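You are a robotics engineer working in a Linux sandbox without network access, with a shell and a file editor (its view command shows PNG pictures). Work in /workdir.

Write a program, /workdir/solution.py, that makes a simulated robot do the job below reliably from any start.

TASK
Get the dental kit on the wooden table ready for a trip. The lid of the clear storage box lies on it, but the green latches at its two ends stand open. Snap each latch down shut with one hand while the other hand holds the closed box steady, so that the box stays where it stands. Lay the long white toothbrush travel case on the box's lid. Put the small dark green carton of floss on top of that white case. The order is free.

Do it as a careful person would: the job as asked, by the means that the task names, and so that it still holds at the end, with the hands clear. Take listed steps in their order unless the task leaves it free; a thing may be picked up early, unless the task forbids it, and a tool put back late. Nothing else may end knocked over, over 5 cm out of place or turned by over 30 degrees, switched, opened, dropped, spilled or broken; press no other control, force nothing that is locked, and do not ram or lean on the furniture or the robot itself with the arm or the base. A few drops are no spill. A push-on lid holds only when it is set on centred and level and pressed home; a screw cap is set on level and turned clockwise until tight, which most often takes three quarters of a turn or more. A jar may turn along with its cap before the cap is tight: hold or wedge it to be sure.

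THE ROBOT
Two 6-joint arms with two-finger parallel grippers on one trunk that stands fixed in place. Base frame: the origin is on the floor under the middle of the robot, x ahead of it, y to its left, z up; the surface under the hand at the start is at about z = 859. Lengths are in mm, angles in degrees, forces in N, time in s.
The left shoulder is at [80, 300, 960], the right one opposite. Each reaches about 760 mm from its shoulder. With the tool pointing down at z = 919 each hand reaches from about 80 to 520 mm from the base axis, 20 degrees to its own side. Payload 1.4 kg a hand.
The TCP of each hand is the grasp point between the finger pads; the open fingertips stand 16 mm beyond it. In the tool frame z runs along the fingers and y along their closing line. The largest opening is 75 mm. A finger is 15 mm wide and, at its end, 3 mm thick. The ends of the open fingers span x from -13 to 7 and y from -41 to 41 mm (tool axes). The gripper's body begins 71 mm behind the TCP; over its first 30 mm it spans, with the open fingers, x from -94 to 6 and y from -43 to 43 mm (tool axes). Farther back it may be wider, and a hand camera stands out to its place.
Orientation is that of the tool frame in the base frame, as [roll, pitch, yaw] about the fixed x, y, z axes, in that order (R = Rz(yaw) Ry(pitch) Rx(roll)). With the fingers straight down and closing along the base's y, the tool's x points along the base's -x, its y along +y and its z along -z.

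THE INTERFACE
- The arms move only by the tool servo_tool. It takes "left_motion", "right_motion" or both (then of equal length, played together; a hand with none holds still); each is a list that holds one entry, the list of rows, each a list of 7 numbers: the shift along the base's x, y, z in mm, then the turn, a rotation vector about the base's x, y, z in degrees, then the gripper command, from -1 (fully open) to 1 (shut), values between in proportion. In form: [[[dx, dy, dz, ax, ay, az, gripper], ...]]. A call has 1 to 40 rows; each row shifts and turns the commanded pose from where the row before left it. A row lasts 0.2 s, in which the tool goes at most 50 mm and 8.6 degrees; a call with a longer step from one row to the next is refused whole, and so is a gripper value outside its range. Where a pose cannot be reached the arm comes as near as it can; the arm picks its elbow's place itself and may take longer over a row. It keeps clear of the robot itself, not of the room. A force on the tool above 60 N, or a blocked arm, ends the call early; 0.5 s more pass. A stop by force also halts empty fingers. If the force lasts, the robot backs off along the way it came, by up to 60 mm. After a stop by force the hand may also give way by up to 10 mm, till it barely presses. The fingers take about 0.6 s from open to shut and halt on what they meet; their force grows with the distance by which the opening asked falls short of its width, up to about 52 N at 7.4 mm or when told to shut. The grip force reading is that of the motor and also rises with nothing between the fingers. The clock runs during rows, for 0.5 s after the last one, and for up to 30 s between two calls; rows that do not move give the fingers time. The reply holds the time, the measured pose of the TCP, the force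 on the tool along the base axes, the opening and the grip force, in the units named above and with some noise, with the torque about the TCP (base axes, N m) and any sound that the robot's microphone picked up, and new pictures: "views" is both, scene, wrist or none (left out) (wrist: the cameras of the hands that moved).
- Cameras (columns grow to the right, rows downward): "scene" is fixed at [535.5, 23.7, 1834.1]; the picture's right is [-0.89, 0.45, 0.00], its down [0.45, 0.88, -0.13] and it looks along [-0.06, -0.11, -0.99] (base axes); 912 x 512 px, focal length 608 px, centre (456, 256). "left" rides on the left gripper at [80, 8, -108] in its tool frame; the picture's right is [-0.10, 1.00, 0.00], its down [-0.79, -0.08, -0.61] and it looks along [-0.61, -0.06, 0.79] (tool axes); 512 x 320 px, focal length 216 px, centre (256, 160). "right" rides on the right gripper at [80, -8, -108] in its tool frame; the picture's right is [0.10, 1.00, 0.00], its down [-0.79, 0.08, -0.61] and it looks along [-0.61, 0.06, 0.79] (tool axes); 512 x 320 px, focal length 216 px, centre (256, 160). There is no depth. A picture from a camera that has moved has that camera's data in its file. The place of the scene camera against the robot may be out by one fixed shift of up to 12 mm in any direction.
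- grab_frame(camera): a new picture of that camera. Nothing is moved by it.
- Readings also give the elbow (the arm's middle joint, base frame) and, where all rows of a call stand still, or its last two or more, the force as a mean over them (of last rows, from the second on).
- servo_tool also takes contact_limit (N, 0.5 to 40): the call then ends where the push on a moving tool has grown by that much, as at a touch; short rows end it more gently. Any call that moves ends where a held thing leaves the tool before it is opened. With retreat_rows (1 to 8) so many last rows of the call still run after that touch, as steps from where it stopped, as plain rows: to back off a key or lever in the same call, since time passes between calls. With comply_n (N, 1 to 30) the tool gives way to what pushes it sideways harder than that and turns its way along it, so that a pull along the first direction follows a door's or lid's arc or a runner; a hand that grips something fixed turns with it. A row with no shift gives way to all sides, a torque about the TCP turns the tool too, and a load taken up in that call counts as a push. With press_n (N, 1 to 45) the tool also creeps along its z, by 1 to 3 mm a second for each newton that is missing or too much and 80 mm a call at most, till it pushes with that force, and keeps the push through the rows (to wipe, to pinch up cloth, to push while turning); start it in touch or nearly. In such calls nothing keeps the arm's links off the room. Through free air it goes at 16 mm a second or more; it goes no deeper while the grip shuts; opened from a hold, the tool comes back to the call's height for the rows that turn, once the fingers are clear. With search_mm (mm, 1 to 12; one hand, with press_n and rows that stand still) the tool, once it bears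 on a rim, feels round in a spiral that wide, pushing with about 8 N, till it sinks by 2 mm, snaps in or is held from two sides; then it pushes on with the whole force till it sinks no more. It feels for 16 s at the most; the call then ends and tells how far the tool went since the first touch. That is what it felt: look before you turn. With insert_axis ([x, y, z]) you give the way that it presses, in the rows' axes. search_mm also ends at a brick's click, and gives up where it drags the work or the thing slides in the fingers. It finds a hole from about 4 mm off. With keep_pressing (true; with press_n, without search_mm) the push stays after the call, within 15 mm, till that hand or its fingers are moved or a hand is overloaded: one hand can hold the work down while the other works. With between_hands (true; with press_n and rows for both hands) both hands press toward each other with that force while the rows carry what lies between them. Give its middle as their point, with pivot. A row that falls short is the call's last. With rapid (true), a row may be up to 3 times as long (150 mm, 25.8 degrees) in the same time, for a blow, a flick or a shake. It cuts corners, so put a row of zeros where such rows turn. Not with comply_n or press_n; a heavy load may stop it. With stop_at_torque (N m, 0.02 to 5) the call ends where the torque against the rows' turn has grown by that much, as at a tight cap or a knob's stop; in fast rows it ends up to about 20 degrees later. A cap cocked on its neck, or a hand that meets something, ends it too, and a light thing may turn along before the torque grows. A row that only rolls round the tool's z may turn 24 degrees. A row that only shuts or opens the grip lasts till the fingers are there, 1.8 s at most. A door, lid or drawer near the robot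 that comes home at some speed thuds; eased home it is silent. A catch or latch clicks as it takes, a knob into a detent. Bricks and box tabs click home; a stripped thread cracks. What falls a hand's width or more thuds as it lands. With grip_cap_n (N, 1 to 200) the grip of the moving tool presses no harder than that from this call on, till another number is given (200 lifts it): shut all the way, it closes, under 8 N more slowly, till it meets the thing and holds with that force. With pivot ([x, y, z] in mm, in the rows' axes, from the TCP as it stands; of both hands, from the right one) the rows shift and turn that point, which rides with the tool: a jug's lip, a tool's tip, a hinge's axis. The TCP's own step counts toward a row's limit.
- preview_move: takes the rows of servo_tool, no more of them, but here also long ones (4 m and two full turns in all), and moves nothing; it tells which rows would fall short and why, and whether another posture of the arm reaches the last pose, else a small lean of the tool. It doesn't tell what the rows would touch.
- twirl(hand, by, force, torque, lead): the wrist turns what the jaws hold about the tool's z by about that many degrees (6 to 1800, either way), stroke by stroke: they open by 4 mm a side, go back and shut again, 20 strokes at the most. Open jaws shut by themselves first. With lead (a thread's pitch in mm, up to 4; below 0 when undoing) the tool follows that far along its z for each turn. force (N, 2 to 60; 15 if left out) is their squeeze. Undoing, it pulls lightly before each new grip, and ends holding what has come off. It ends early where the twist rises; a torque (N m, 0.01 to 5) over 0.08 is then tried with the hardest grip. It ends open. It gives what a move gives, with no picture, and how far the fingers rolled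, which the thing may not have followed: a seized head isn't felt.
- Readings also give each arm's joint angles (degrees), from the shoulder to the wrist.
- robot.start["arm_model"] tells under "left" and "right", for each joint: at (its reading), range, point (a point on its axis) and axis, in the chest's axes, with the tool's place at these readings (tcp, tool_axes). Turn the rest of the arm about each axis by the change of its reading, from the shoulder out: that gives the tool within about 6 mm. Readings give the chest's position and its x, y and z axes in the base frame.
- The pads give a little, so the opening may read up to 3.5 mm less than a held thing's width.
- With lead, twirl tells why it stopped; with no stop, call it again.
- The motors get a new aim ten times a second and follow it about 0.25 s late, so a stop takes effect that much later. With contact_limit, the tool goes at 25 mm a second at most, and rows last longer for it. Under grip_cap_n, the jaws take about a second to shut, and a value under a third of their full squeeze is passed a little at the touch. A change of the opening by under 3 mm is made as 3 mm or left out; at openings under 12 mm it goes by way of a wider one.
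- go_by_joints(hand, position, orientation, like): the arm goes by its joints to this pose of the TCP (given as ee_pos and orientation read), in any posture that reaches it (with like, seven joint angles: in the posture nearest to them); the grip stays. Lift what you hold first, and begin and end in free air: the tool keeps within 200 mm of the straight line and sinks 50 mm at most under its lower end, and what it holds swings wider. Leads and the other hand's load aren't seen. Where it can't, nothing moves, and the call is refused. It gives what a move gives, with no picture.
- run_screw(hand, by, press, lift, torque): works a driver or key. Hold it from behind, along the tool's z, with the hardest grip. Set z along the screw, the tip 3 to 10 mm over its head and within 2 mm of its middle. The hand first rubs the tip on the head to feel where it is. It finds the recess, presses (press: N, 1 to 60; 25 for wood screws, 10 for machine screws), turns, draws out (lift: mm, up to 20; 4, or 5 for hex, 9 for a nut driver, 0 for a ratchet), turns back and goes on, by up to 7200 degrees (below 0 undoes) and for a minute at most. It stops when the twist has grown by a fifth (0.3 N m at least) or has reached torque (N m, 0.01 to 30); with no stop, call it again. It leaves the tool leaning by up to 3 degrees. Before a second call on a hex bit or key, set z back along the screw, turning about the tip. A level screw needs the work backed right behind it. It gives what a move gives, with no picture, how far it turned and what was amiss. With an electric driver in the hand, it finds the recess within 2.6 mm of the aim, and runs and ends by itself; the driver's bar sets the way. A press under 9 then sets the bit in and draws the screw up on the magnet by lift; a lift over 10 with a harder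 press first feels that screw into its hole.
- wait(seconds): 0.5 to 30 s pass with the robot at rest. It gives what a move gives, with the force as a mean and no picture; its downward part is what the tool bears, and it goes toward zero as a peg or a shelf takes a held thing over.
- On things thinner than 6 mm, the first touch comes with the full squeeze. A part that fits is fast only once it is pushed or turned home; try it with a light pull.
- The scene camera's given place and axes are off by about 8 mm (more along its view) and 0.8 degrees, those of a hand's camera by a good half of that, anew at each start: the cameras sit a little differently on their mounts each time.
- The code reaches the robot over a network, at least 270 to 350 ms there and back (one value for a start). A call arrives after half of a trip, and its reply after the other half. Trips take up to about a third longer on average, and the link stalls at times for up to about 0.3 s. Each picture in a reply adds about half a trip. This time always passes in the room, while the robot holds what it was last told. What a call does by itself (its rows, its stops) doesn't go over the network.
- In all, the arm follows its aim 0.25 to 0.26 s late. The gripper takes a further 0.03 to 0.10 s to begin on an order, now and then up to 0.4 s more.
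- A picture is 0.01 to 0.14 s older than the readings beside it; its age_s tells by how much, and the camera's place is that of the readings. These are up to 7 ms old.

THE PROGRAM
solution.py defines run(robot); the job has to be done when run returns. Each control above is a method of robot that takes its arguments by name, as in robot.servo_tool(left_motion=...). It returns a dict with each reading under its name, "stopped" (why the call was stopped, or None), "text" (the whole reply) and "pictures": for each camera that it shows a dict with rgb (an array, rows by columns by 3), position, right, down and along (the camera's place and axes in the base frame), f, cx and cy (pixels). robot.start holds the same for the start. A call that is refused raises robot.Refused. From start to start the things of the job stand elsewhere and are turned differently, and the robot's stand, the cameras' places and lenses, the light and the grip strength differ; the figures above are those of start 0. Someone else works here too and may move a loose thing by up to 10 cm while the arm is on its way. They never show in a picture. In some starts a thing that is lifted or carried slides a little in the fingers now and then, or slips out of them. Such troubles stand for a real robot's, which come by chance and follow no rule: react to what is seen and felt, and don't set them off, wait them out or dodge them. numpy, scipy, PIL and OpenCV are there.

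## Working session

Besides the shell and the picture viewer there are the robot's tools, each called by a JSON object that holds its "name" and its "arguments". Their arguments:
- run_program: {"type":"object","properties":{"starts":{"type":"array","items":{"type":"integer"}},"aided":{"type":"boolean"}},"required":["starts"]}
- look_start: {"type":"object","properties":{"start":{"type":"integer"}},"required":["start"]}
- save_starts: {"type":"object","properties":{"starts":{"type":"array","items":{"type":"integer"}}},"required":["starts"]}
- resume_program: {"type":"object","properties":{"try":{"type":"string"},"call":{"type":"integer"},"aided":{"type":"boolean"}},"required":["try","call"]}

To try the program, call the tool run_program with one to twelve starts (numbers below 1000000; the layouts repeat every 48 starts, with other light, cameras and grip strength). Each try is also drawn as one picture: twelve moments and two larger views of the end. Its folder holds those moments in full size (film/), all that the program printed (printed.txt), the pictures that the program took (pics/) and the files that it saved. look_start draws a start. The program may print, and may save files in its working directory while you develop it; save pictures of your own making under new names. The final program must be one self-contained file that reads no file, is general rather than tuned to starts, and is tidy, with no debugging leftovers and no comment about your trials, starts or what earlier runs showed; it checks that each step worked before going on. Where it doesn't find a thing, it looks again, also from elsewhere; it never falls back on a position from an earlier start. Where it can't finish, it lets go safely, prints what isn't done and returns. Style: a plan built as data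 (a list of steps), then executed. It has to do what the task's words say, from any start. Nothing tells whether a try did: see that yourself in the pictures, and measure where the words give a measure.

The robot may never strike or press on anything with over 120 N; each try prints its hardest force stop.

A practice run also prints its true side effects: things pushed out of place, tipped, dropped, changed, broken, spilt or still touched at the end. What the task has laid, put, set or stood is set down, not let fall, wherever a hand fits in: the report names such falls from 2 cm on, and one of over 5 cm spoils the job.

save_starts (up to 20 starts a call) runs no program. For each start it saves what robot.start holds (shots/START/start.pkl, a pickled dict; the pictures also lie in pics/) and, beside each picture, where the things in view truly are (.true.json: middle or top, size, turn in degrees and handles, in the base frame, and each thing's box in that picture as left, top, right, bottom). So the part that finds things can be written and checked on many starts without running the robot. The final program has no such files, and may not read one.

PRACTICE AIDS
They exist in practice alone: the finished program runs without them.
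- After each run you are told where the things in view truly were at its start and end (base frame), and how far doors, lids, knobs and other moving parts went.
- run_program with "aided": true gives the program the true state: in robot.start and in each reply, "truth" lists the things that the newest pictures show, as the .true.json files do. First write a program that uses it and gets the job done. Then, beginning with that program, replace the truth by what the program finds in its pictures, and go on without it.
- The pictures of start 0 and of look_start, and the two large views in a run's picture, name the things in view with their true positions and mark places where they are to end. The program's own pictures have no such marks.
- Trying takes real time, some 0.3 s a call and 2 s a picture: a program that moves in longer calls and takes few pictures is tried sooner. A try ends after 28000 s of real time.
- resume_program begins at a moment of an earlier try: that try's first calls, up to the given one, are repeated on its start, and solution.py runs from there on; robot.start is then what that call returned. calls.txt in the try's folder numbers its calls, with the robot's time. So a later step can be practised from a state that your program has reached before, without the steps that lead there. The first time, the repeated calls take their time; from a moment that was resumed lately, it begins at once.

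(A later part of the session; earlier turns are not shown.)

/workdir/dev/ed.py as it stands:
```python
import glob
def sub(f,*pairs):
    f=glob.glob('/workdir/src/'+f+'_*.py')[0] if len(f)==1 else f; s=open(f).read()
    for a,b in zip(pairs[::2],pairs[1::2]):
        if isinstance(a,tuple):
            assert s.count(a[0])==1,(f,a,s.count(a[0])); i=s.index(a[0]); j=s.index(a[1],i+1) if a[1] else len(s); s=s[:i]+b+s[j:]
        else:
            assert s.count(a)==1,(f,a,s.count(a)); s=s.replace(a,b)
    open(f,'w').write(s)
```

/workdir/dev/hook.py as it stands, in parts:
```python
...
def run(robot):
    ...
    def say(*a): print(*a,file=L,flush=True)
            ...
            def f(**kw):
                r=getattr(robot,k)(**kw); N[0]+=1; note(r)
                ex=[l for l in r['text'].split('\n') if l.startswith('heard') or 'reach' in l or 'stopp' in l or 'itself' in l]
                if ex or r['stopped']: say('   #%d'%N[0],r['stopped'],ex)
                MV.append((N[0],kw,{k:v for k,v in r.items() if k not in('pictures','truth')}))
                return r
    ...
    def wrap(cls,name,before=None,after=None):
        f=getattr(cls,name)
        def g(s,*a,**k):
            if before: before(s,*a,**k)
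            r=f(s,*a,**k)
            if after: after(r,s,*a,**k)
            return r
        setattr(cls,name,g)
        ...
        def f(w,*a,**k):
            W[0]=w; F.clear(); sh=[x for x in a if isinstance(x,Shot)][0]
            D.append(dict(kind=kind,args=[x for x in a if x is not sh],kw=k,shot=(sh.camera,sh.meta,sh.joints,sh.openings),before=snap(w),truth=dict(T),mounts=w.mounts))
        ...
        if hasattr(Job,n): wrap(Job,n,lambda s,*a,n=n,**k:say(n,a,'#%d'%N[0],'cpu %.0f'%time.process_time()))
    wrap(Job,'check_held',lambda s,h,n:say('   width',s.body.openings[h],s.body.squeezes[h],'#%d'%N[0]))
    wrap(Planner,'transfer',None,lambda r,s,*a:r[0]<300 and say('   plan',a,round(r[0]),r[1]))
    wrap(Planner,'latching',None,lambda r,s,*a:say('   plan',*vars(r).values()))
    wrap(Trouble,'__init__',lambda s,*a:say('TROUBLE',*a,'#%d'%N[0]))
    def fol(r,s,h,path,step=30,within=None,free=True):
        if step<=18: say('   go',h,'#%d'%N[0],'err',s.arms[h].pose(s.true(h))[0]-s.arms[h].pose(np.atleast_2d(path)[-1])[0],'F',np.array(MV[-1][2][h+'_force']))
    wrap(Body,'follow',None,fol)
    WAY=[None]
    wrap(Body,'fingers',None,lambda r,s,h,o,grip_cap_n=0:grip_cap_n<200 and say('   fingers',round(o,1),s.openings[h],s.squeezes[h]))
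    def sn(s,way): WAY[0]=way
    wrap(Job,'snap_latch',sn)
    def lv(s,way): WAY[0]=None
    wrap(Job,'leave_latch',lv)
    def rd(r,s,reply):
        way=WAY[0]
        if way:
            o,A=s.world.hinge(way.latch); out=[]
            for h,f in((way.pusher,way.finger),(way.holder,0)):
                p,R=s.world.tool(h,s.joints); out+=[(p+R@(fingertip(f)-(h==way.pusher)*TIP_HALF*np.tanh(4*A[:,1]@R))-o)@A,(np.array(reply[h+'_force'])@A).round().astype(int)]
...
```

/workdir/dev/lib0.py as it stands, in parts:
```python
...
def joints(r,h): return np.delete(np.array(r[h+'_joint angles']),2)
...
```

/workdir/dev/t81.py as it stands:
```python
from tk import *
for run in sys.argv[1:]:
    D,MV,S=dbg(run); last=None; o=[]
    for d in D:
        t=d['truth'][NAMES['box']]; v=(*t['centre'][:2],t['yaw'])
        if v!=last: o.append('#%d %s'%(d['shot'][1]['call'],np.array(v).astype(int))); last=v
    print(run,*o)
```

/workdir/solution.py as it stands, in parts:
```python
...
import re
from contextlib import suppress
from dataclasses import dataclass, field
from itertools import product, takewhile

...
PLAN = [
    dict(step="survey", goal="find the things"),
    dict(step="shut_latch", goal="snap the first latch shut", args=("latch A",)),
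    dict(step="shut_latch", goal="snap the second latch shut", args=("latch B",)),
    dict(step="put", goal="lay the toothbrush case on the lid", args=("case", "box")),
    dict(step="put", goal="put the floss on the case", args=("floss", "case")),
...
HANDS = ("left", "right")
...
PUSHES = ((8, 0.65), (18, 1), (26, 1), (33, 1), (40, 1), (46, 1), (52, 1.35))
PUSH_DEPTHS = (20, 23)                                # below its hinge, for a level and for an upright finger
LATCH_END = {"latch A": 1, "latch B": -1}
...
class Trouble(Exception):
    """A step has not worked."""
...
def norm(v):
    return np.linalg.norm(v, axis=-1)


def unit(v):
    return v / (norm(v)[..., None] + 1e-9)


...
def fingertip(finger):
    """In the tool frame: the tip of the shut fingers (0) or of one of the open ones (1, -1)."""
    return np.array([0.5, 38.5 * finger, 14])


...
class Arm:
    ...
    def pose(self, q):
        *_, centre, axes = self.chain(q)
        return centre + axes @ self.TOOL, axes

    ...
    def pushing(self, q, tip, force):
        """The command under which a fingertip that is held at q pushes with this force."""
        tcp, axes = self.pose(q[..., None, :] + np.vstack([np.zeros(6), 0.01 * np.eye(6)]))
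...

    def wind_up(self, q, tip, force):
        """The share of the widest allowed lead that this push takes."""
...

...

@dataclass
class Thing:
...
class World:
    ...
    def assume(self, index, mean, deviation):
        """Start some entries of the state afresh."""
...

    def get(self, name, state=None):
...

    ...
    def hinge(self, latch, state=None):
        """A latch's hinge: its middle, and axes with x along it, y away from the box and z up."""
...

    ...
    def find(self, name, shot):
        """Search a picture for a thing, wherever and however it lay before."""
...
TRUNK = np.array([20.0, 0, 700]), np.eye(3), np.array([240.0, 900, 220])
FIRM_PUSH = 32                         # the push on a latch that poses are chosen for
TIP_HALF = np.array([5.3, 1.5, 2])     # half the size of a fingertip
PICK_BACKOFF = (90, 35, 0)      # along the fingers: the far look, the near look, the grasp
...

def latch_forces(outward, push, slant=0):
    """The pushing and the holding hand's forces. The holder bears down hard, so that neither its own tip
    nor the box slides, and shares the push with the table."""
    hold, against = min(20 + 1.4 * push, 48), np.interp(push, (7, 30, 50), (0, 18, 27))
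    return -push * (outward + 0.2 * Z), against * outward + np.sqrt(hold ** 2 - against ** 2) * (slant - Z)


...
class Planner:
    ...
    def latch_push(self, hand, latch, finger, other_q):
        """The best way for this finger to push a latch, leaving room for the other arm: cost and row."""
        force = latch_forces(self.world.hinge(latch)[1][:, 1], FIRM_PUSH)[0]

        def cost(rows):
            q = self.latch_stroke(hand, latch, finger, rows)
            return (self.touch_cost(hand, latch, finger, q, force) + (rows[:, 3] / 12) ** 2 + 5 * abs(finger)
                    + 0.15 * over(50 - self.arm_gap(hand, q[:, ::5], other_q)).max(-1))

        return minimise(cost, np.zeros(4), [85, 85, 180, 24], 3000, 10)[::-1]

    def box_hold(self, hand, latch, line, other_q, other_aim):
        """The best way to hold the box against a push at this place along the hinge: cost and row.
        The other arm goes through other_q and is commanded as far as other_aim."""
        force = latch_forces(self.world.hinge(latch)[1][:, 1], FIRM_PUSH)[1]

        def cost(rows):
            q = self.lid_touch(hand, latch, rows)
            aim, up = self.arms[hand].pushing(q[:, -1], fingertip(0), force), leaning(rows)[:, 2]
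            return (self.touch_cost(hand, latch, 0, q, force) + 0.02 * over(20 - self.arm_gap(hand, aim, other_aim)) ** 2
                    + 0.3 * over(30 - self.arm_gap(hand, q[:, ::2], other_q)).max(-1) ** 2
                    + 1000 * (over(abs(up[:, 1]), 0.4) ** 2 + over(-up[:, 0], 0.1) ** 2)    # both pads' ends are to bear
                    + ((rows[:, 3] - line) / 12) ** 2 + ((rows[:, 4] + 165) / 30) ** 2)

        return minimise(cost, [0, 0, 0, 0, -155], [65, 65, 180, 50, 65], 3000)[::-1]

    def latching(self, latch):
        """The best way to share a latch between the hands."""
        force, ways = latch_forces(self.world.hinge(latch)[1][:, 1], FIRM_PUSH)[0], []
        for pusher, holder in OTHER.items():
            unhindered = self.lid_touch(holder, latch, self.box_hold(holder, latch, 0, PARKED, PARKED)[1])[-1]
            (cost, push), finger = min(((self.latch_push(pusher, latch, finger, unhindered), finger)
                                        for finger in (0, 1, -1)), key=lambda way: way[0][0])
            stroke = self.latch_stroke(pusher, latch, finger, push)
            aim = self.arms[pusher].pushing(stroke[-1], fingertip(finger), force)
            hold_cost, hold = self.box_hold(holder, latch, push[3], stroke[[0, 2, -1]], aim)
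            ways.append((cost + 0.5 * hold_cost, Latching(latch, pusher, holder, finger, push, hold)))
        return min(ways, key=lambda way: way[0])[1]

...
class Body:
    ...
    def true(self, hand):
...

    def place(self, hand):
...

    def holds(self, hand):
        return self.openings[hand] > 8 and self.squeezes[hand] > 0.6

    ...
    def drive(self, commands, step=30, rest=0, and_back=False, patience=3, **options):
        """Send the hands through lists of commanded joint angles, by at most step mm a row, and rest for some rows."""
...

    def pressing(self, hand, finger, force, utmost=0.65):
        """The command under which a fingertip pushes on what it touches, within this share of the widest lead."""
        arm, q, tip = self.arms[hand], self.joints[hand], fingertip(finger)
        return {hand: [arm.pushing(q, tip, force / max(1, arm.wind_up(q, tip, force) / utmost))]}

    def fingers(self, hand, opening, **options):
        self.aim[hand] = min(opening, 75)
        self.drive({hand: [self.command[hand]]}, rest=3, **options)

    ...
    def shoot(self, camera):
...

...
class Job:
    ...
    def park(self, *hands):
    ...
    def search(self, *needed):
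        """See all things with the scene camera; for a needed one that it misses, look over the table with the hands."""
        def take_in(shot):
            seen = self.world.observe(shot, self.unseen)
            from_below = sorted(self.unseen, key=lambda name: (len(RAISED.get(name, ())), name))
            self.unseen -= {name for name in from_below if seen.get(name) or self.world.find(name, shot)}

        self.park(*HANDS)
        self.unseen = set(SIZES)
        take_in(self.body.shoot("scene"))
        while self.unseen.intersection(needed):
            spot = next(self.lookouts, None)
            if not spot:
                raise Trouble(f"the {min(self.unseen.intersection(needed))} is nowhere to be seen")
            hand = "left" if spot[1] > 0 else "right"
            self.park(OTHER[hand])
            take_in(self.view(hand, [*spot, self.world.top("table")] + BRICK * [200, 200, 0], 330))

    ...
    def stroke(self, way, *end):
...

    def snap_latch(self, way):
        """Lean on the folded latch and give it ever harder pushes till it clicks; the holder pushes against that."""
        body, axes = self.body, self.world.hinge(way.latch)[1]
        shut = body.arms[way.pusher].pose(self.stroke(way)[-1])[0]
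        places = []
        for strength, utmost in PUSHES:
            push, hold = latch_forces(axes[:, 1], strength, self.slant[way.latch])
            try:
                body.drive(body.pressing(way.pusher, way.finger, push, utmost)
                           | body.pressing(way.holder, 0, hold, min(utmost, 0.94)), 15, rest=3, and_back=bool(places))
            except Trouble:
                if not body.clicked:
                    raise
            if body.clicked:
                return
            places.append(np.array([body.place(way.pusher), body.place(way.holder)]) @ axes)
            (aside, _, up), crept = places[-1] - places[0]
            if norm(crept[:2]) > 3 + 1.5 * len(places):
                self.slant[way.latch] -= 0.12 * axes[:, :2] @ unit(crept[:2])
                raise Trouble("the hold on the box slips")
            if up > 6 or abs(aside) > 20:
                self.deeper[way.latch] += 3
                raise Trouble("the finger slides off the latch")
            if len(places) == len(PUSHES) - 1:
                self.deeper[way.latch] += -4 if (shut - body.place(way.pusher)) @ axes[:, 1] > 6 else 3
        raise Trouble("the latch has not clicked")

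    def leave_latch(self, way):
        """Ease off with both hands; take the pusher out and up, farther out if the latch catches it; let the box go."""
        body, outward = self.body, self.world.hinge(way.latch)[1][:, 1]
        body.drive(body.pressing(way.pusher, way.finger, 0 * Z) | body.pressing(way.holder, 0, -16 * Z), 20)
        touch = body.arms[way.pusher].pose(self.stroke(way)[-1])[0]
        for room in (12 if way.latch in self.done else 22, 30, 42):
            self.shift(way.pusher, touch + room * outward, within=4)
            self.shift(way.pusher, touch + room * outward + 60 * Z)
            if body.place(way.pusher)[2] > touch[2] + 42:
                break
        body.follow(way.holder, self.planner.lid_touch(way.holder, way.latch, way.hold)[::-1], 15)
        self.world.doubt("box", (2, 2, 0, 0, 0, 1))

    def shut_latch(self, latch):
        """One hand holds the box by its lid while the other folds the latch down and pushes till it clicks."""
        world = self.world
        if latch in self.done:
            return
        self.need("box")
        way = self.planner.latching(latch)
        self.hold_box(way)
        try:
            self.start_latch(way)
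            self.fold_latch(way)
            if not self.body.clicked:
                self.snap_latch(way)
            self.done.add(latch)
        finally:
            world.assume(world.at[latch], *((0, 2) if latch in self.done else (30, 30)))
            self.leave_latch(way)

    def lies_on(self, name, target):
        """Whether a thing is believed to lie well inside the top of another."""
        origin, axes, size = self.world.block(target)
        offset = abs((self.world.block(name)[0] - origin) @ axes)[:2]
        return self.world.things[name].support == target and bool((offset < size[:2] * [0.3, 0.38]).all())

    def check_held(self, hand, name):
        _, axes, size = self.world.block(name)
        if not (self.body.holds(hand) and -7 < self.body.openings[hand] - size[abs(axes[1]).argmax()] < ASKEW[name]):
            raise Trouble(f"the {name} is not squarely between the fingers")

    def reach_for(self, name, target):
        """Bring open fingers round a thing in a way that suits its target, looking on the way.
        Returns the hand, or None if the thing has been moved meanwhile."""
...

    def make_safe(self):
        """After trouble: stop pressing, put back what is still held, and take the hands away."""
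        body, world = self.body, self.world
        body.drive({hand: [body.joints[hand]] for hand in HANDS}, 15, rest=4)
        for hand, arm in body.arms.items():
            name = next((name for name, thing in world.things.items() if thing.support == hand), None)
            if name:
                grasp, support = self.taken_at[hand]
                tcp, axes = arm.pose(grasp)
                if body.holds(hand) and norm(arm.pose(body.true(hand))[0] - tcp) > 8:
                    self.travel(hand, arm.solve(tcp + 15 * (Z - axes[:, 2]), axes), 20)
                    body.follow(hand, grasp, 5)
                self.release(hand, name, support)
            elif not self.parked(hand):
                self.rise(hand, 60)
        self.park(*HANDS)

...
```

```bash
cd /workdir/dev; python3 - <<'E'
from ed import sub
sub('a','from contextlib import suppress\n','from contextlib import suppress\nfrom copy import deepcopy\n',
'PUSH_DEPTHS = (20, 23) ','''HOLD_FORCE = 48                                       # of the other hand on the lid
TABLE_GRIP, PAD_GRIP = 0.19, 0.54                     # sideways force that they surely bear, for each N downward
PUSH_DEPTHS = (20, 23) ''')
sub('c','''FIRM_PUSH = 32                         # the push on a latch that poses are chosen for
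''','''FIRM_PUSH, FIRM_HOLD = (0, -32, -6.4), (0, 19, -44)    # the forces that poses are chosen for, in a hinge's axes
''',
('def latch_forces(','@dataclass'),'',
'force = latch_forces(self.world.hinge(latch)[1][:, 1], FIRM_PUSH)[0]\n','force = self.world.hinge(latch)[1] @ FIRM_PUSH\n',
'force = latch_forces(self.world.hinge(latch)[1][:, 1], FIRM_PUSH)[1]\n','force = self.world.hinge(latch)[1] @ FIRM_HOLD\n',
'force, ways = latch_forces(self.world.hinge(latch)[1][:, 1], FIRM_PUSH)[0], []','force, ways = self.world.hinge(latch)[1] @ FIRM_PUSH, []',
'''    def holds(self, hand):''','''    def tip(self, hand, finger):
        tcp, axes = self.arms[hand].pose(self.true(hand))
        return tcp + axes @ fingertip(finger)

    def holds(self, hand):''',
('    def pressing(self','    def fingers(self'),'''    def wind_up(self, hand, finger, force):
        return self.arms[hand].wind_up(self.joints[hand], fingertip(finger), force)

    def pressing(self, hand, finger, force, utmost=0.65):
        """The command under which a fingertip pushes on what it touches, within this share of the widest lead."""
        force = force / max(1, self.wind_up(hand, finger, force) / utmost)
        return {hand: [self.arms[hand].pushing(self.joints[hand], fingertip(finger), force)]}

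''')
sub('d',('    def snap_latch(self','    def leave_latch(self'),'''    def latch_forces(self, way, strength, utmost, table_grip):
        """The pusher's and the holder's force, along one line so that the box is not turned. The holder
        bears down as hard as it can, and takes as much of the push as the table's grip does not."""
        body, axes = self.body, self.world.hinge(way.latch)[1]
        aside, apart, _ = (body.tip(way.pusher, way.finger) - body.tip(way.holder, 0)) @ axes
        line = unit(axes @ [np.clip(aside / apart, -0.2, 0.2), 1, 0])
        push = -strength * (line + 0.2 * Z)
        push /= max(1, body.wind_up(way.pusher, way.finger, push) / utmost)
        for down in range(HOLD_FORCE, 10, -1):
            against = np.clip(-push @ line / down - table_grip, 0, 1.5 * PAD_GRIP)
            hold = down * (against * line + self.slant[way.latch] - Z)
            if norm(hold) <= HOLD_FORCE * min(utmost, 1) and body.wind_up(way.holder, 0, hold) < min(utmost, 0.94):
                break
        return push, hold

    def push_latch(self, way, strength, utmost, table_grip):
        """One push with both hands. Tells whether the holder was moved, whose force then leans against that."""
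        body, before = self.body, self.body.tip(way.holder, 0)
        push, hold = self.latch_forces(way, strength, utmost, table_grip)
        lasting = (strength, utmost) == PUSHES[0]
        try:
            body.drive(body.pressing(way.pusher, way.finger, push, utmost) | body.pressing(way.holder, 0, hold, utmost),
                       15, rest=3, and_back=not lasting)
        except Trouble:
            if not body.clicked:
                raise
        crept = (body.tip(way.holder, 0) - before) * [1, 1, 0]
        if lasting or body.clicked or norm(crept) < 2.5:
            return False
        self.slant[way.latch] -= 0.1 * unit(crept)
        if norm(crept) > 12:
            raise Trouble("the hold on the box slips")
        return True

    def snap_latch(self, way):
        """Lean on the folded latch and give it ever harder pushes till it clicks. Before a push that asks
        too much of the holder's pads, gentle ones try out how much more the table bears."""
        body, axes = self.body, self.world.hinge(way.latch)[1]
        shut = body.arms[way.pusher].pose(self.stroke(way)[-1])[0]
        table_grip, at_its_limit, places = TABLE_GRIP, False, []
        for strength, utmost in PUSHES:
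            while places and not at_its_limit and not body.clicked and table_grip < PAD_GRIP:
                hold = self.latch_forces(way, strength, utmost, table_grip)[1] @ axes
                if hold[1] < -hold[2] * PAD_GRIP:
                    break
                table_grip += 0.05
                at_its_limit = self.push_latch(way, HOLD_FORCE * table_grip, 1, table_grip)
            if not body.clicked:
                self.push_latch(way, strength, utmost, table_grip)
            if body.clicked:
                return
            places.append(body.place(way.pusher) @ axes)
            aside, _, up = places[-1] - places[0]
            if up > 6 or abs(aside) > 20:
                self.deeper[way.latch] += 3
                raise Trouble("the finger slides off the latch")
            if len(places) == len(PUSHES) - 1:
                self.deeper[way.latch] += -4 if (shut - body.place(way.pusher)) @ axes[:, 1] > 6 else 3
        raise Trouble("the latch has not clicked")

''',
'''            self.leave_latch(way)

    def lies_on''','''            self.leave_latch(way)
        self.check_shut(latch)

    def check_shut(self, *latches):
        """Look at latches that have clicked, since one that springs back open clicks too."""
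        self.park(*HANDS)
        afresh = deepcopy(self.world)
        afresh.find("box", self.body.shoot("scene"))
        for latch in latches:
            if afresh.get(latch)[0] > 60:
                self.done.discard(latch)
                self.world.assume(self.world.at[latch], 90, 10)
                raise Trouble("a latch stands open")

    def lies_on''',
('''        self.park(*HANDS)
        self.world.find("box", self.body.shoot("scene"))
        for entry in PLAN:''','    def make_safe'),'''        self.check_shut(*LATCH_END)
        for name, target in (entry["args"] for entry in PLAN if entry["step"] == "put"):
            if not self.lies_on(name, target):
                raise Trouble(f"the {name} is not on the {target}")

''')
sub('hook.py',"    WAY=[None]\n","    WAY=[None]\n    wrap(Job,'push_latch',lambda s,way,*a:say('   force %.2f'%a[2],*[(f@s.world.hinge(way.latch)[1]).round().astype(int) for f in s.latch_forces(way,*a)]))\n    wrap(World,'find',None,lambda r,w,n,s:n=='box' and say('   latches',*[round(w.get(l)[0]) for l in LATCH_END]))\n")
E
cat > lat.sh <<'E'
cd /workdir; for r in "$@"; do echo "=== $r"; sed -n '/^shut_latch/,/^put/p' runs/$(echo $r | sed 's/:/_start/')/log.txt | grep -E 'plan l|push|force |TROUBLE|^   #|latches|Error' | grep -v 'ended early' | sed -E 's/ +/ /g; s/\[ /[/g; s/([0-9])\.[0-9]?([] ])/\1\2/g; s/ \]/]/g; s/; the commanded pose is now the measured one.*\x27stopped[^\x27]*\x27//; s/ push (#[0-9]+) (\[[^]]*\]) \[[^]]*\] (\[[^]]*\]).*/ -> \1 \2 \3/; s/ #[0-9]+ None \[.heard: click.\]/ CLICK/; s/ force//' | cut -c1-150 | awk '/^ 0\./||/CLICK/{printf "%s",$0;next}{print}'; (cd dev; python3 t81.py $r); done
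E
cd ..; echo 'del PLAN[3:]' > dev/x7.py; cat src/[a-d]_*.py dev/x7.py dev/hook.py > solution.py; python3 -m py_compile solution.py; grep -n latch_forces solution.py
```

```text
1270:    def latch_forces(self, way, strength, utmost, table_grip):
1288:        push, hold = self.latch_forces(way, strength, utmost, table_grip)
1312:                hold = self.latch_forces(way, strength, utmost, table_grip)[1] @ axes
1584:    wrap(Job,'push_latch',lambda s,way,*a:say('   force %.2f'%a[2],*[(f@s.world.hinge(way.latch)[1]).round().astype(int) for f in s.latch_forces(way,*a)]))
```

{"name": "run_program", "arguments": {"starts": [44,47,42,102,157,153], "aided": true}}

```text
start 44: the program ran to its end; ended at 194 s after 67 calls; force stops 0; side effects: none; picture: runs/076_start44/film.png
truly, at the start (base frame, mm): clear storage box middle [486.0, -89.0, 891.0], turned 96.0 degrees; clear box front latch middle [627.0, -79.0, 938.0], turned to 90.0 degrees (shut 0.0, open 90.0); clear box back latch middle [346.0, -109.0, 938.0], turned to 90.0 degrees (shut 0.0, open 90.0); toothbrush travel case middle [535.0, -262.0, 873.0], turned -92.0 degrees; clear box lid middle [486.0, -89.0, 932.0], turned 96.0 degrees; mint floss pack middle [411.0, 115.0, 865.0], turned -20.0 degrees; toothbrush middle [477.0, -120.0, 899.0], turned 96.0 degrees; floss picks box middle [446.0, -93.0, 875.0], turned 96.0 degrees; throat lozenges pack middle [624.0, 155.0, 877.0], turned 175.0 degrees; whitening strips box middle [554.0, -67.0, 875.0], turned 96.0 degrees; cotton scarf middle [635.0, 465.0, 856.0], its own corners [[405.0, 741.0, 857.0], [367.0, 246.0, 858.0], [864.0, 194.0, 857.0], [902.0, 689.0, 857.0]], 100% lying open; battery tester button middle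 [700.0, -306.0, 876.0], slid to -0.0 (shut 0.0, open 2.0); guest towel middle [542.0, -580.0, 857.0], its own corners [[300.0, -400.0, 857.0], [268.0, -690.0, 859.0], [767.0, -749.0, 857.0], [799.0, -459.0, 858.0]], 100% lying open; battery tester middle [718.0, -295.0, 867.0], turned -103.0 degrees; rechargeable battery middle [706.0, -141.0, 867.0], turned -91.0 degrees; rechargeable battery middle [709.0, -110.0, 867.0], turned -95.0 degrees
truly, at the end (base frame, mm): clear storage box middle [497.0, -83.0, 891.0], turned 92.0 degrees; clear box front latch middle [631.0, -83.0, 919.0], turned to -0.0 degrees (shut 0.0, open 90.0); clear box back latch middle [365.0, -93.0, 919.0], turned to -0.0 degrees (shut 0.0, open 90.0); toothbrush travel case middle [535.0, -262.0, 873.0], turned -92.0 degrees; clear box lid middle [497.0, -83.0, 932.0], turned 92.0 degrees; mint floss pack middle [411.0, 115.0, 865.0], turned -20.0 degrees; guest towel middle [542.0, -580.0, 857.0], its own corners [[300.0, -400.0, 857.0], [268.0, -690.0, 859.0], [767.0, -749.0, 857.0], [799.0, -459.0, 858.0]], 100% lying open; toothbrush middle [487.0, -114.0, 899.0], turned 92.0 degrees; floss picks box middle [458.0, -85.0, 875.0], turned 92.0 degrees; cotton scarf middle [635.0, 465.0, 856.0], its own corners [[405.0, 741.0, 857.0], [367.0, 246.0, 858.0], [864.0, 194.0, 857.0], [902.0, 689.0, 857.0]], 100% lying open
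truly, parts that move: clear box front latch turns from 0 (shut) to 90 (open) degrees: 90 at the start, -0 to 90 on the way, -0 at the end; clear box back latch turns from 0 (shut) to 90 (open) degrees: 90 at the start, -0 to 90 on the way, -0 at the end; battery tester button slides from 0 (shut) to 2 (open) mm: -0 at the start, -0 to -0 on the way, -0 at the end

start 47: the program ran to its end; ended at 308 s after 105 calls; force stops 0; side effects: kit box was pushed out of place; picture: runs/076_start47/film.png
truly, at the start (base frame, mm): clear storage box middle [519.0, 65.0, 903.0], turned -104.0 degrees; clear box front latch middle [383.0, 104.0, 950.0], turned to 90.0 degrees (shut 0.0, open 90.0); clear box back latch middle [658.0, 36.0, 950.0], turned to 90.0 degrees (shut 0.0, open 90.0); toothbrush travel case middle [565.0, -188.0, 884.0], turned 161.0 degrees; clear box lid middle [519.0, 65.0, 944.0], turned -104.0 degrees; mint floss pack middle [462.0, 248.0, 877.0], turned -103.0 degrees; throat lozenges pack middle [539.0, 223.0, 889.0], turned 176.0 degrees; whitening strips box middle [447.0, 68.0, 887.0], turned -104.0 degrees; toothbrush middle [538.0, 91.0, 910.0], turned -104.0 degrees; floss picks box middle [558.0, 55.0, 887.0], turned -104.0 degrees; guest towel middle [586.0, -522.0, 868.0], its own corners [[342.0, -346.0, 869.0], [314.0, -636.0, 871.0], [813.0, -688.0, 869.0], [841.0, -397.0, 869.0]], 100% lying open; cotton scarf middle [665.0, 525.0, 868.0], its own corners [[431.0, 797.0, 869.0], [400.0, 302.0, 870.0], [897.0, 257.0, 869.0], [928.0, 752.0, 869.0]], 100% lying open
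truly, at the end (base frame, mm): clear storage box middle [465.0, 102.0, 903.0], turned -114.0 degrees; clear box front latch middle [346.0, 161.0, 931.0], turned to -0.0 degrees (shut 0.0, open 90.0); clear box back latch middle [589.0, 53.0, 931.0], turned to -0.0 degrees (shut 0.0, open 90.0); toothbrush travel case middle [565.0, -188.0, 884.0], turned 161.0 degrees; clear box lid middle [465.0, 102.0, 944.0], turned -114.0 degrees; mint floss pack middle [462.0, 248.0, 877.0], turned -103.0 degrees; whitening strips box middle [405.0, 117.0, 887.0], turned -116.0 degrees; throat lozenges pack middle [539.0, 223.0, 889.0], turned 176.0 degrees; guest towel middle [586.0, -522.0, 868.0], its own corners [[342.0, -346.0, 869.0], [314.0, -636.0, 871.0], [813.0, -688.0, 869.0], [841.0, -397.0, 869.0]], 100% lying open; toothbrush middle [494.0, 119.0, 910.0], turned -114.0 degrees; floss picks box middle [511.0, 79.0, 887.0], turned -115.0 degrees
truly, parts that move: clear box front latch turns from 0 (shut) to 90 (open) degrees: 90 at the start, -0 to 90 on the way, -0 at the end; clear box back latch turns from 0 (shut) to 90 (open) degrees: 90 at the start, -0 to 90 on the way, -0 at the end; battery tester button slides from 0 (shut) to 2 (open) mm: -0 at the start, -0 to -0 on the way, -0 at the end

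start 42: the program ran to its end; ended at 208 s after 71 calls; force stops 0; side effects: none; picture: runs/076_start42/film.png
truly, at the start (base frame, mm): clear storage box middle [619.0, 191.0, 892.0], turned -175.0 degrees; clear box front latch middle [611.0, 333.0, 939.0], turned to 90.0 degrees (shut 0.0, open 90.0); clear box back latch middle [638.0, 51.0, 939.0], turned to 90.0 degrees (shut 0.0, open 90.0); toothbrush travel case middle [649.0, -17.0, 873.0], turned 95.0 degrees; clear box lid middle [619.0, 191.0, 933.0], turned -175.0 degrees; mint floss pack middle [499.0, 264.0, 866.0], turned 84.0 degrees; whitening strips box middle [598.0, 259.0, 876.0], turned -175.0 degrees; throat lozenges pack middle [598.0, 358.0, 877.0], turned -175.0 degrees; floss picks box middle [623.0, 151.0, 876.0], turned -175.0 degrees; toothbrush middle [650.0, 182.0, 899.0], turned -175.0 degrees; guest towel middle [683.0, -376.0, 857.0], its own corners [[412.0, -244.0, 858.0], [434.0, -535.0, 860.0], [935.0, -501.0, 858.0], [913.0, -210.0, 858.0]], 100% lying open; rechargeable battery middle [749.0, 239.0, 868.0], turned -89.0 degrees; rechargeable battery middle [752.0, 209.0, 868.0], turned -85.0 degrees; rechargeable battery middle [755.0, 178.0, 868.0], turned -81.0 degrees; battery dish middle [757.0, 162.0, 866.0], turned -85.0 degrees; rechargeable battery middle [758.0, 147.0, 868.0], turned -89.0 degrees
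truly, at the end (base frame, mm): clear storage box middle [618.0, 187.0, 892.0], turned -174.0 degrees; clear box front latch middle [609.0, 320.0, 920.0], turned to -0.0 degrees (shut 0.0, open 90.0); clear box back latch middle [636.0, 55.0, 920.0], turned to -0.0 degrees (shut 0.0, open 90.0); toothbrush travel case middle [649.0, -17.0, 873.0], turned 95.0 degrees; clear box lid middle [618.0, 187.0, 933.0], turned -174.0 degrees; mint floss pack middle [499.0, 264.0, 866.0], turned 84.0 degrees; throat lozenges pack middle [598.0, 358.0, 877.0], turned -175.0 degrees; whitening strips box middle [596.0, 255.0, 876.0], turned -174.0 degrees
truly, parts that move: clear box front latch turns from 0 (shut) to 90 (open) degrees: 90 at the start, -0 to 90 on the way, -0 at the end; clear box back latch turns from 0 (shut) to 90 (open) degrees: 90 at the start, -0 to 90 on the way, -0 at the end; battery tester button slides from 0 (shut) to 2 (open) mm: -0 at the start, -0 to -0 on the way, -0 at the end

start 102: the program ran to its end; ended at 199 s after 70 calls; force stops 0; side effects: none; picture: runs/076_start102/film.png
truly, at the start (base frame, mm): clear storage box middle [572.0, -86.0, 886.0], turned 139.0 degrees; clear box front latch middle [669.0, 17.0, 933.0], turned to 90.0 degrees (shut 0.0, open 90.0); clear box back latch middle [483.0, -197.0, 933.0], turned to 90.0 degrees (shut 0.0, open 90.0); toothbrush travel case middle [619.0, -279.0, 867.0], turned -86.0 degrees; clear box lid middle [572.0, -86.0, 927.0], turned 139.0 degrees; mint floss pack middle [497.0, 195.0, 860.0], turned 161.0 degrees; floss picks box middle [546.0, -117.0, 870.0], turned 139.0 degrees; toothbrush middle [587.0, -115.0, 893.0], turned 139.0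 degrees; throat lozenges pack middle [640.0, 149.0, 871.0], turned -177.0 degrees; cotton scarf middle [665.0, 504.0, 851.0], its own corners [[398.0, 744.0, 852.0], [431.0, 248.0, 853.0], [930.0, 268.0, 852.0], [897.0, 764.0, 852.0]], 100% lying open; whitening strips box middle [607.0, -24.0, 870.0], turned 139.0 degrees; guest towel middle [723.0, -544.0, 851.0], its own corners [[458.0, -401.0, 852.0], [467.0, -692.0, 854.0], [969.0, -679.0, 852.0], [960.0, -388.0, 852.0]], 100% lying open; battery tester button middle [840.0, -250.0, 871.0], slid to -0.0 (shut 0.0, open 2.0)
truly, at the end (base frame, mm): clear storage box middle [571.0, -86.0, 886.0], turned 139.0 degrees; clear box front latch middle [661.0, 11.0, 914.0], turned to -0.0 degrees (shut 0.0, open 90.0); clear box back latch middle [488.0, -191.0, 914.0], turned to -0.0 degrees (shut 0.0, open 90.0); toothbrush travel case middle [619.0, -279.0, 867.0], turned -86.0 degrees; clear box lid middle [571.0, -86.0, 927.0], turned 139.0 degrees; mint floss pack middle [497.0, 195.0, 860.0], turned 161.0 degrees; floss picks box middle [545.0, -117.0, 870.0], turned 139.0 degrees; toothbrush middle [586.0, -115.0, 893.0], turned 139.0 degrees; cotton scarf middle [665.0, 504.0, 851.0], its own corners [[398.0, 744.0, 852.0], [431.0, 248.0, 853.0], [930.0, 268.0, 852.0], [897.0, 764.0, 852.0]], 100% lying open
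truly, parts that move: clear box front latch turns from 0 (shut) to 90 (open) degrees: 90 at the start, -0 to 90 on the way, -0 at the end; clear box back latch turns from 0 (shut) to 90 (open) degrees: 90 at the start, -0 to 90 on the way, -0 at the end; battery tester button slides from 0 (shut) to 2 (open) mm: -0 at the start, -0 to -0 on the way, -0 at the end

start 157: the program ran to its end; ended at 175 s after 62 calls; force stops 0; side effects: none; picture: runs/076_start157/film.png
truly, at the start (base frame, mm): clear storage box middle [501.0, -56.0, 902.0], turned 100.0 degrees; clear box front latch middle [642.0, -37.0, 949.0], turned to 90.0 degrees (shut 0.0, open 90.0); clear box back latch middle [362.0, -85.0, 949.0], turned to 90.0 degrees (shut 0.0, open 90.0); toothbrush travel case middle [535.0, -270.0, 883.0], turned -103.0 degrees; clear box lid middle [501.0, -56.0, 942.0], turned 100.0 degrees; mint floss pack middle [535.0, 159.0, 876.0], turned 104.0 degrees; throat lozenges pack middle [564.0, 209.0, 887.0], turned 174.0 degrees; toothbrush middle [494.0, -88.0, 909.0], turned 100.0 degrees; floss picks box middle [462.0, -63.0, 886.0], turned 100.0 degrees; guest towel middle [565.0, -534.0, 867.0], its own corners [[327.0, -350.0, 867.0], [289.0, -639.0, 870.0], [786.0, -708.0, 867.0], [825.0, -419.0, 868.0]], 100% lying open; cotton scarf middle [681.0, 509.0, 867.0], its own corners [[456.0, 789.0, 867.0], [408.0, 295.0, 869.0], [904.0, 233.0, 867.0], [952.0, 727.0, 868.0]], 100% lying open; whitening strips box middle [568.0, -30.0, 886.0], turned 100.0 degrees; battery tester button middle [729.0, -264.0, 887.0], slid to -0.0 (shut 0.0, open 2.0); rechargeable battery middle [756.0, 55.0, 877.0], turned -100.0 degrees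; battery tester middle [747.0, -253.0, 878.0], turned -104.0 degrees
truly, at the end (base frame, mm): clear storage box middle [502.0, -55.0, 902.0], turned 100.0 degrees; clear box front latch middle [634.0, -38.0, 930.0], turned to -0.0 degrees (shut 0.0, open 90.0); clear box back latch middle [372.0, -83.0, 930.0], turned to -0.0 degrees (shut 0.0, open 90.0); toothbrush travel case middle [535.0, -270.0, 883.0], turned -103.0 degrees; clear box lid middle [502.0, -55.0, 942.0], turned 100.0 degrees; mint floss pack middle [535.0, 159.0, 876.0], turned 104.0 degrees; guest towel middle [565.0, -534.0, 867.0], its own corners [[327.0, -350.0, 867.0], [289.0, -639.0, 870.0], [786.0, -708.0, 867.0], [825.0, -419.0, 868.0]], 100% lying open; throat lozenges pack middle [564.0, 209.0, 887.0], turned 174.0 degrees; toothbrush middle [495.0, -87.0, 909.0], turned 100.0 degrees; floss picks box middle [462.0, -62.0, 886.0], turned 100.0 degrees
truly, parts that move: clear box front latch turns from 0 (shut) to 90 (open) degrees: 90 at the start, -0 to 90 on the way, -0 at the end; clear box back latch turns from 0 (shut) to 90 (open) degrees: 90 at the start, -0 to 90 on the way, -0 at the end; battery tester button slides from 0 (shut) to 2 (open) mm: -0 at the start, -0 to -0 on the way, -0 at the end

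start 153: the program ran to its end; ended at 172 s after 66 calls; force stops 0; side effects: none; picture: runs/076_start153/film.png
truly, at the start (base frame, mm): clear storage box middle [516.0, 36.0, 892.0], turned -123.0 degrees; clear box front latch middle [400.0, 117.0, 939.0], turned to 90.0 degrees (shut 0.0, open 90.0); clear box back latch middle [638.0, -36.0, 939.0], turned to 90.0 degrees (shut 0.0, open 90.0); toothbrush travel case middle [494.0, -182.0, 873.0], turned 72.0 degrees; clear box lid middle [516.0, 36.0, 932.0], turned -123.0 degrees; mint floss pack middle [579.0, 294.0, 866.0], turned 3.0 degrees; throat lozenges pack middle [564.0, 248.0, 877.0], turned 179.0 degrees; whitening strips box middle [449.0, 61.0, 876.0], turned -123.0 degrees; guest towel middle [593.0, -449.0, 857.0], its own corners [[340.0, -286.0, 857.0], [327.0, -577.0, 860.0], [829.0, -603.0, 857.0], [842.0, -311.0, 858.0]], 100% lying open; toothbrush middle [542.0, 55.0, 899.0], turned -123.0 degrees; floss picks box middle [549.0, 14.0, 876.0], turned -123.0 degrees; battery tester button middle [733.0, -165.0, 877.0], slid to -0.0 (shut 0.0, open 2.0); rechargeable battery middle [732.0, 155.0, 867.0], turned -95.0 degrees; cotton scarf middle [617.0, 600.0, 857.0], its own corners [[369.0, 860.0, 857.0], [364.0, 363.0, 859.0], [863.0, 345.0, 857.0], [868.0, 842.0, 858.0]], 100% lying open; rechargeable battery middle [731.0, 124.0, 867.0], turned -91.0 degrees; battery tester middle [750.0, -153.0, 868.0], turned -99.0 degrees
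truly, at the end (base frame, mm): clear storage box middle [515.0, 36.0, 892.0], turned -124.0 degrees; clear box front latch middle [406.0, 114.0, 920.0], turned to -0.0 degrees (shut 0.0, open 90.0); clear box back latch middle [628.0, -34.0, 920.0], turned to -0.0 degrees (shut 0.0, open 90.0); toothbrush travel case middle [494.0, -182.0, 873.0], turned 72.0 degrees; clear box lid middle [515.0, 36.0, 932.0], turned -124.0 degrees; mint floss pack middle [579.0, 294.0, 866.0], turned 3.0 degrees; throat lozenges pack middle [564.0, 248.0, 877.0], turned 179.0 degrees; guest towel middle [593.0, -449.0, 857.0], its own corners [[340.0, -286.0, 857.0], [327.0, -577.0, 860.0], [829.0, -603.0, 857.0], [842.0, -311.0, 858.0]], 100% lying open; whitening strips box middle [448.0, 62.0, 876.0], turned -124.0 degrees; cotton scarf middle [617.0, 600.0, 857.0], its own corners [[369.0, 860.0, 857.0], [364.0, 363.0, 859.0], [863.0, 345.0, 857.0], [868.0, 842.0, 858.0]], 100% lying open
truly, parts that move: clear box front latch turns from 0 (shut) to 90 (open) degrees: 90 at the start, 0 to 90 on the way, -0 at the end; clear box back latch turns from 0 (shut) to 90 (open) degrees: 90 at the start, -0 to 90 on the way, -0 at the end; battery tester button slides from 0 (shut) to 2 (open) mm: -0 at the start, -0 to -0 on the way, -0 at the end
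```

```bash
sh /workdir/dev/lat.sh 075:44 075:47 075:42 075:102 075:157 075:153
```

```text
=== 075:44
=== 075:47
=== 075:42
=== 075:102
=== 075:157
=== 075:153sed: can't read runs/075_start44/log.txt: No such file or directory
Traceback (most recent call last):
  File "/workdir/dev/t81.py", line 3, in <module>
    D,MV,S=dbg(run); last=None; o=[]
           ~~~^^^^^
  File "/workdir/dev/tk.py", line 45, in dbg
    def dbg(r): return pickle.load(open(rdir(r)+'/dbg.pkl','rb'))
                                        ~~~~^^^
  File "/workdir/dev/tk.py", line 43, in rdir
    def rdir(r): return r if os.path.isdir(r) else sorted(glob.glob('/workdir/runs/'+(r.replace(':','_start') if ':' in r else '*_start'+r)))[-1]
                                                   ~~~~~~~~~~~~~~~~~~~~~~~~~~~~~~~~~~~~~~~~~~~~~~~~~~~~~~~~~~~~~~~~~~~~~~~~~~~~~~~~~~~~~~~~~~^^^^
IndexError: list index out of range
sed: can't read runs/075_start47/log.txt: No such file or directory
Traceback (most recent call last):
  File "/workdir/dev/t81.py", line 3, in <module>
    D,MV,S=dbg(run); last=None; o=[]
           ~~~^^^^^
  File "/workdir/dev/tk.py", line 45, in dbg
    def dbg(r): return pickle.load(open(rdir(r)+'/dbg.pkl','rb'))
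                                        ~~~~^^^
  File "/workdir/dev/tk.py", line 43, in rdir
    def rdir(r): return r if os.path.isdir(r) else sorted(glob.glob('/workdir/runs/'+(r.replace(':','_start') if ':' in r else '*_start'+r)))[-1]
                                                   ~~~~~~~~~~~~~~~~~~~~~~~~~~~~~~~~~~~~~~~~~~~~~~~~~~~~~~~~~~~~~~~~~~~~~~~~~~~~~~~~~~~~~~~~~~^^^^
IndexError: list index out of range
sed: can't read runs/075_start42/log.txt: No such file or directory
Traceback (most recent call last):
  File "/workdir/dev/t81.py", line 3, in <module>
    D,MV,S=dbg(run); last=None; o=[]
           ~~~^^^^^
  File "/workdir/dev/tk.py", line 45, in dbg
    def dbg(r): return pickle.load(open(rdir(r)+'/dbg.pkl','rb'))
                                        ~~~~^^^
  File "/workdir/dev/tk.py", line 43, in rdir
    def rdir(r): return r if os.path.isdir(r) else sorted(glob.glob('/workdir/runs/'+(r.replace(':','_start') if ':' in r else '*_start'+r)))[-1]
                                                   ~~~~~~~~~~~~~~~~~~~~~~~~~~~~~~~~~~~~~~~~~~~~~~~~~~~~~~~~~~~~~~~~~~~~~~~~~~~~~~~~~~~~~~~~~~^^^^
IndexError: list index out of range
sed: can't read runs/075_start102/log.txt: No such file or directory
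Traceback (most recent call last):
  File "/workdir/dev/t81.py", line 3, in <module>
    D,MV,S=dbg(run); last=None; o=[]
           ~~~^^^^^
  File "/workdir/dev/tk.py", line 45, in dbg
    def dbg(r): return pickle.load(open(rdir(r)+'/dbg.pkl','rb'))
                                        ~~~~^^^
  File "/workdir/dev/tk.py", line 43, in rdir
    def rdir(r): return r if os.path.isdir(r) else sorted(glob.glob('/workdir/runs/'+(r.replace(':','_start') if ':' in r else '*_start'+r)))[-1]
                                                   ~~~~~~~~~~~~~~~~~~~~~~~~~~~~~~~~~~~~~~~~~~~~~~~~~~~~~~~~~~~~~~~~~~~~~~~~~~~~~~~~~~~~~~~~~~^^^^
IndexError: list index out of range
sed: can't read runs/075_start157/log.txt: No such file or directory
Traceback (most recent call last):
  File "/workdir/dev/t81.py", line 3, in <module>
    D,MV,S=dbg(run); last=None; o=[]
           ~~~^^^^^
  File "/workdir/dev/tk.py", line 45, in dbg
    def dbg(r): return pickle.load(open(rdir(r)+'/dbg.pkl','rb'))
                                        ~~~~^^^
  File "/workdir/dev/tk.py", line 43, in rdir
    def rdir(r): return r if os.path.isdir(r) else sorted(glob.glob('/workdir/runs/'+(r.replace(':','_start') if ':' in r else '*_start'+r)))[-1]
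                                                   ~~~~~~~~~~~~~~~~~~~~~~~~~~~~~~~~~~~~~~~~~~~~~~~~~~~~~~~~~~~~~~~~~~~~~~~~~~~~~~~~~~~~~~~~~~^^^^
IndexError: list index out of range
sed: can't read runs/075_start153/log.txt: No such file or directory
Traceback (most recent call last):
  File "/workdir/dev/t81.py", line 3, in <module>
    D,MV,S=dbg(run); last=None; o=[]
           ~~~^^^^^
  File "/workdir/dev/tk.py", line 45, in dbg
    def dbg(r): return pickle.load(open(rdir(r)+'/dbg.pkl','rb'))
                                        ~~~~^^^
  File "/workdir/dev/tk.py", line 43, in rdir
    def rdir(r): return r if os.path.isdir(r) else sorted(glob.glob('/workdir/runs/'+(r.replace(':','_start') if ':' in r else '*_start'+r)))[-1]
                                                   ~~~~~~~~~~~~~~~~~~~~~~~~~~~~~~~~~~~~~~~~~~~~~~~~~~~~~~~~~~~~~~~~~~~~~~~~~~~~~~~~~~~~~~~~~~^^^^
IndexError: list index out of range
```

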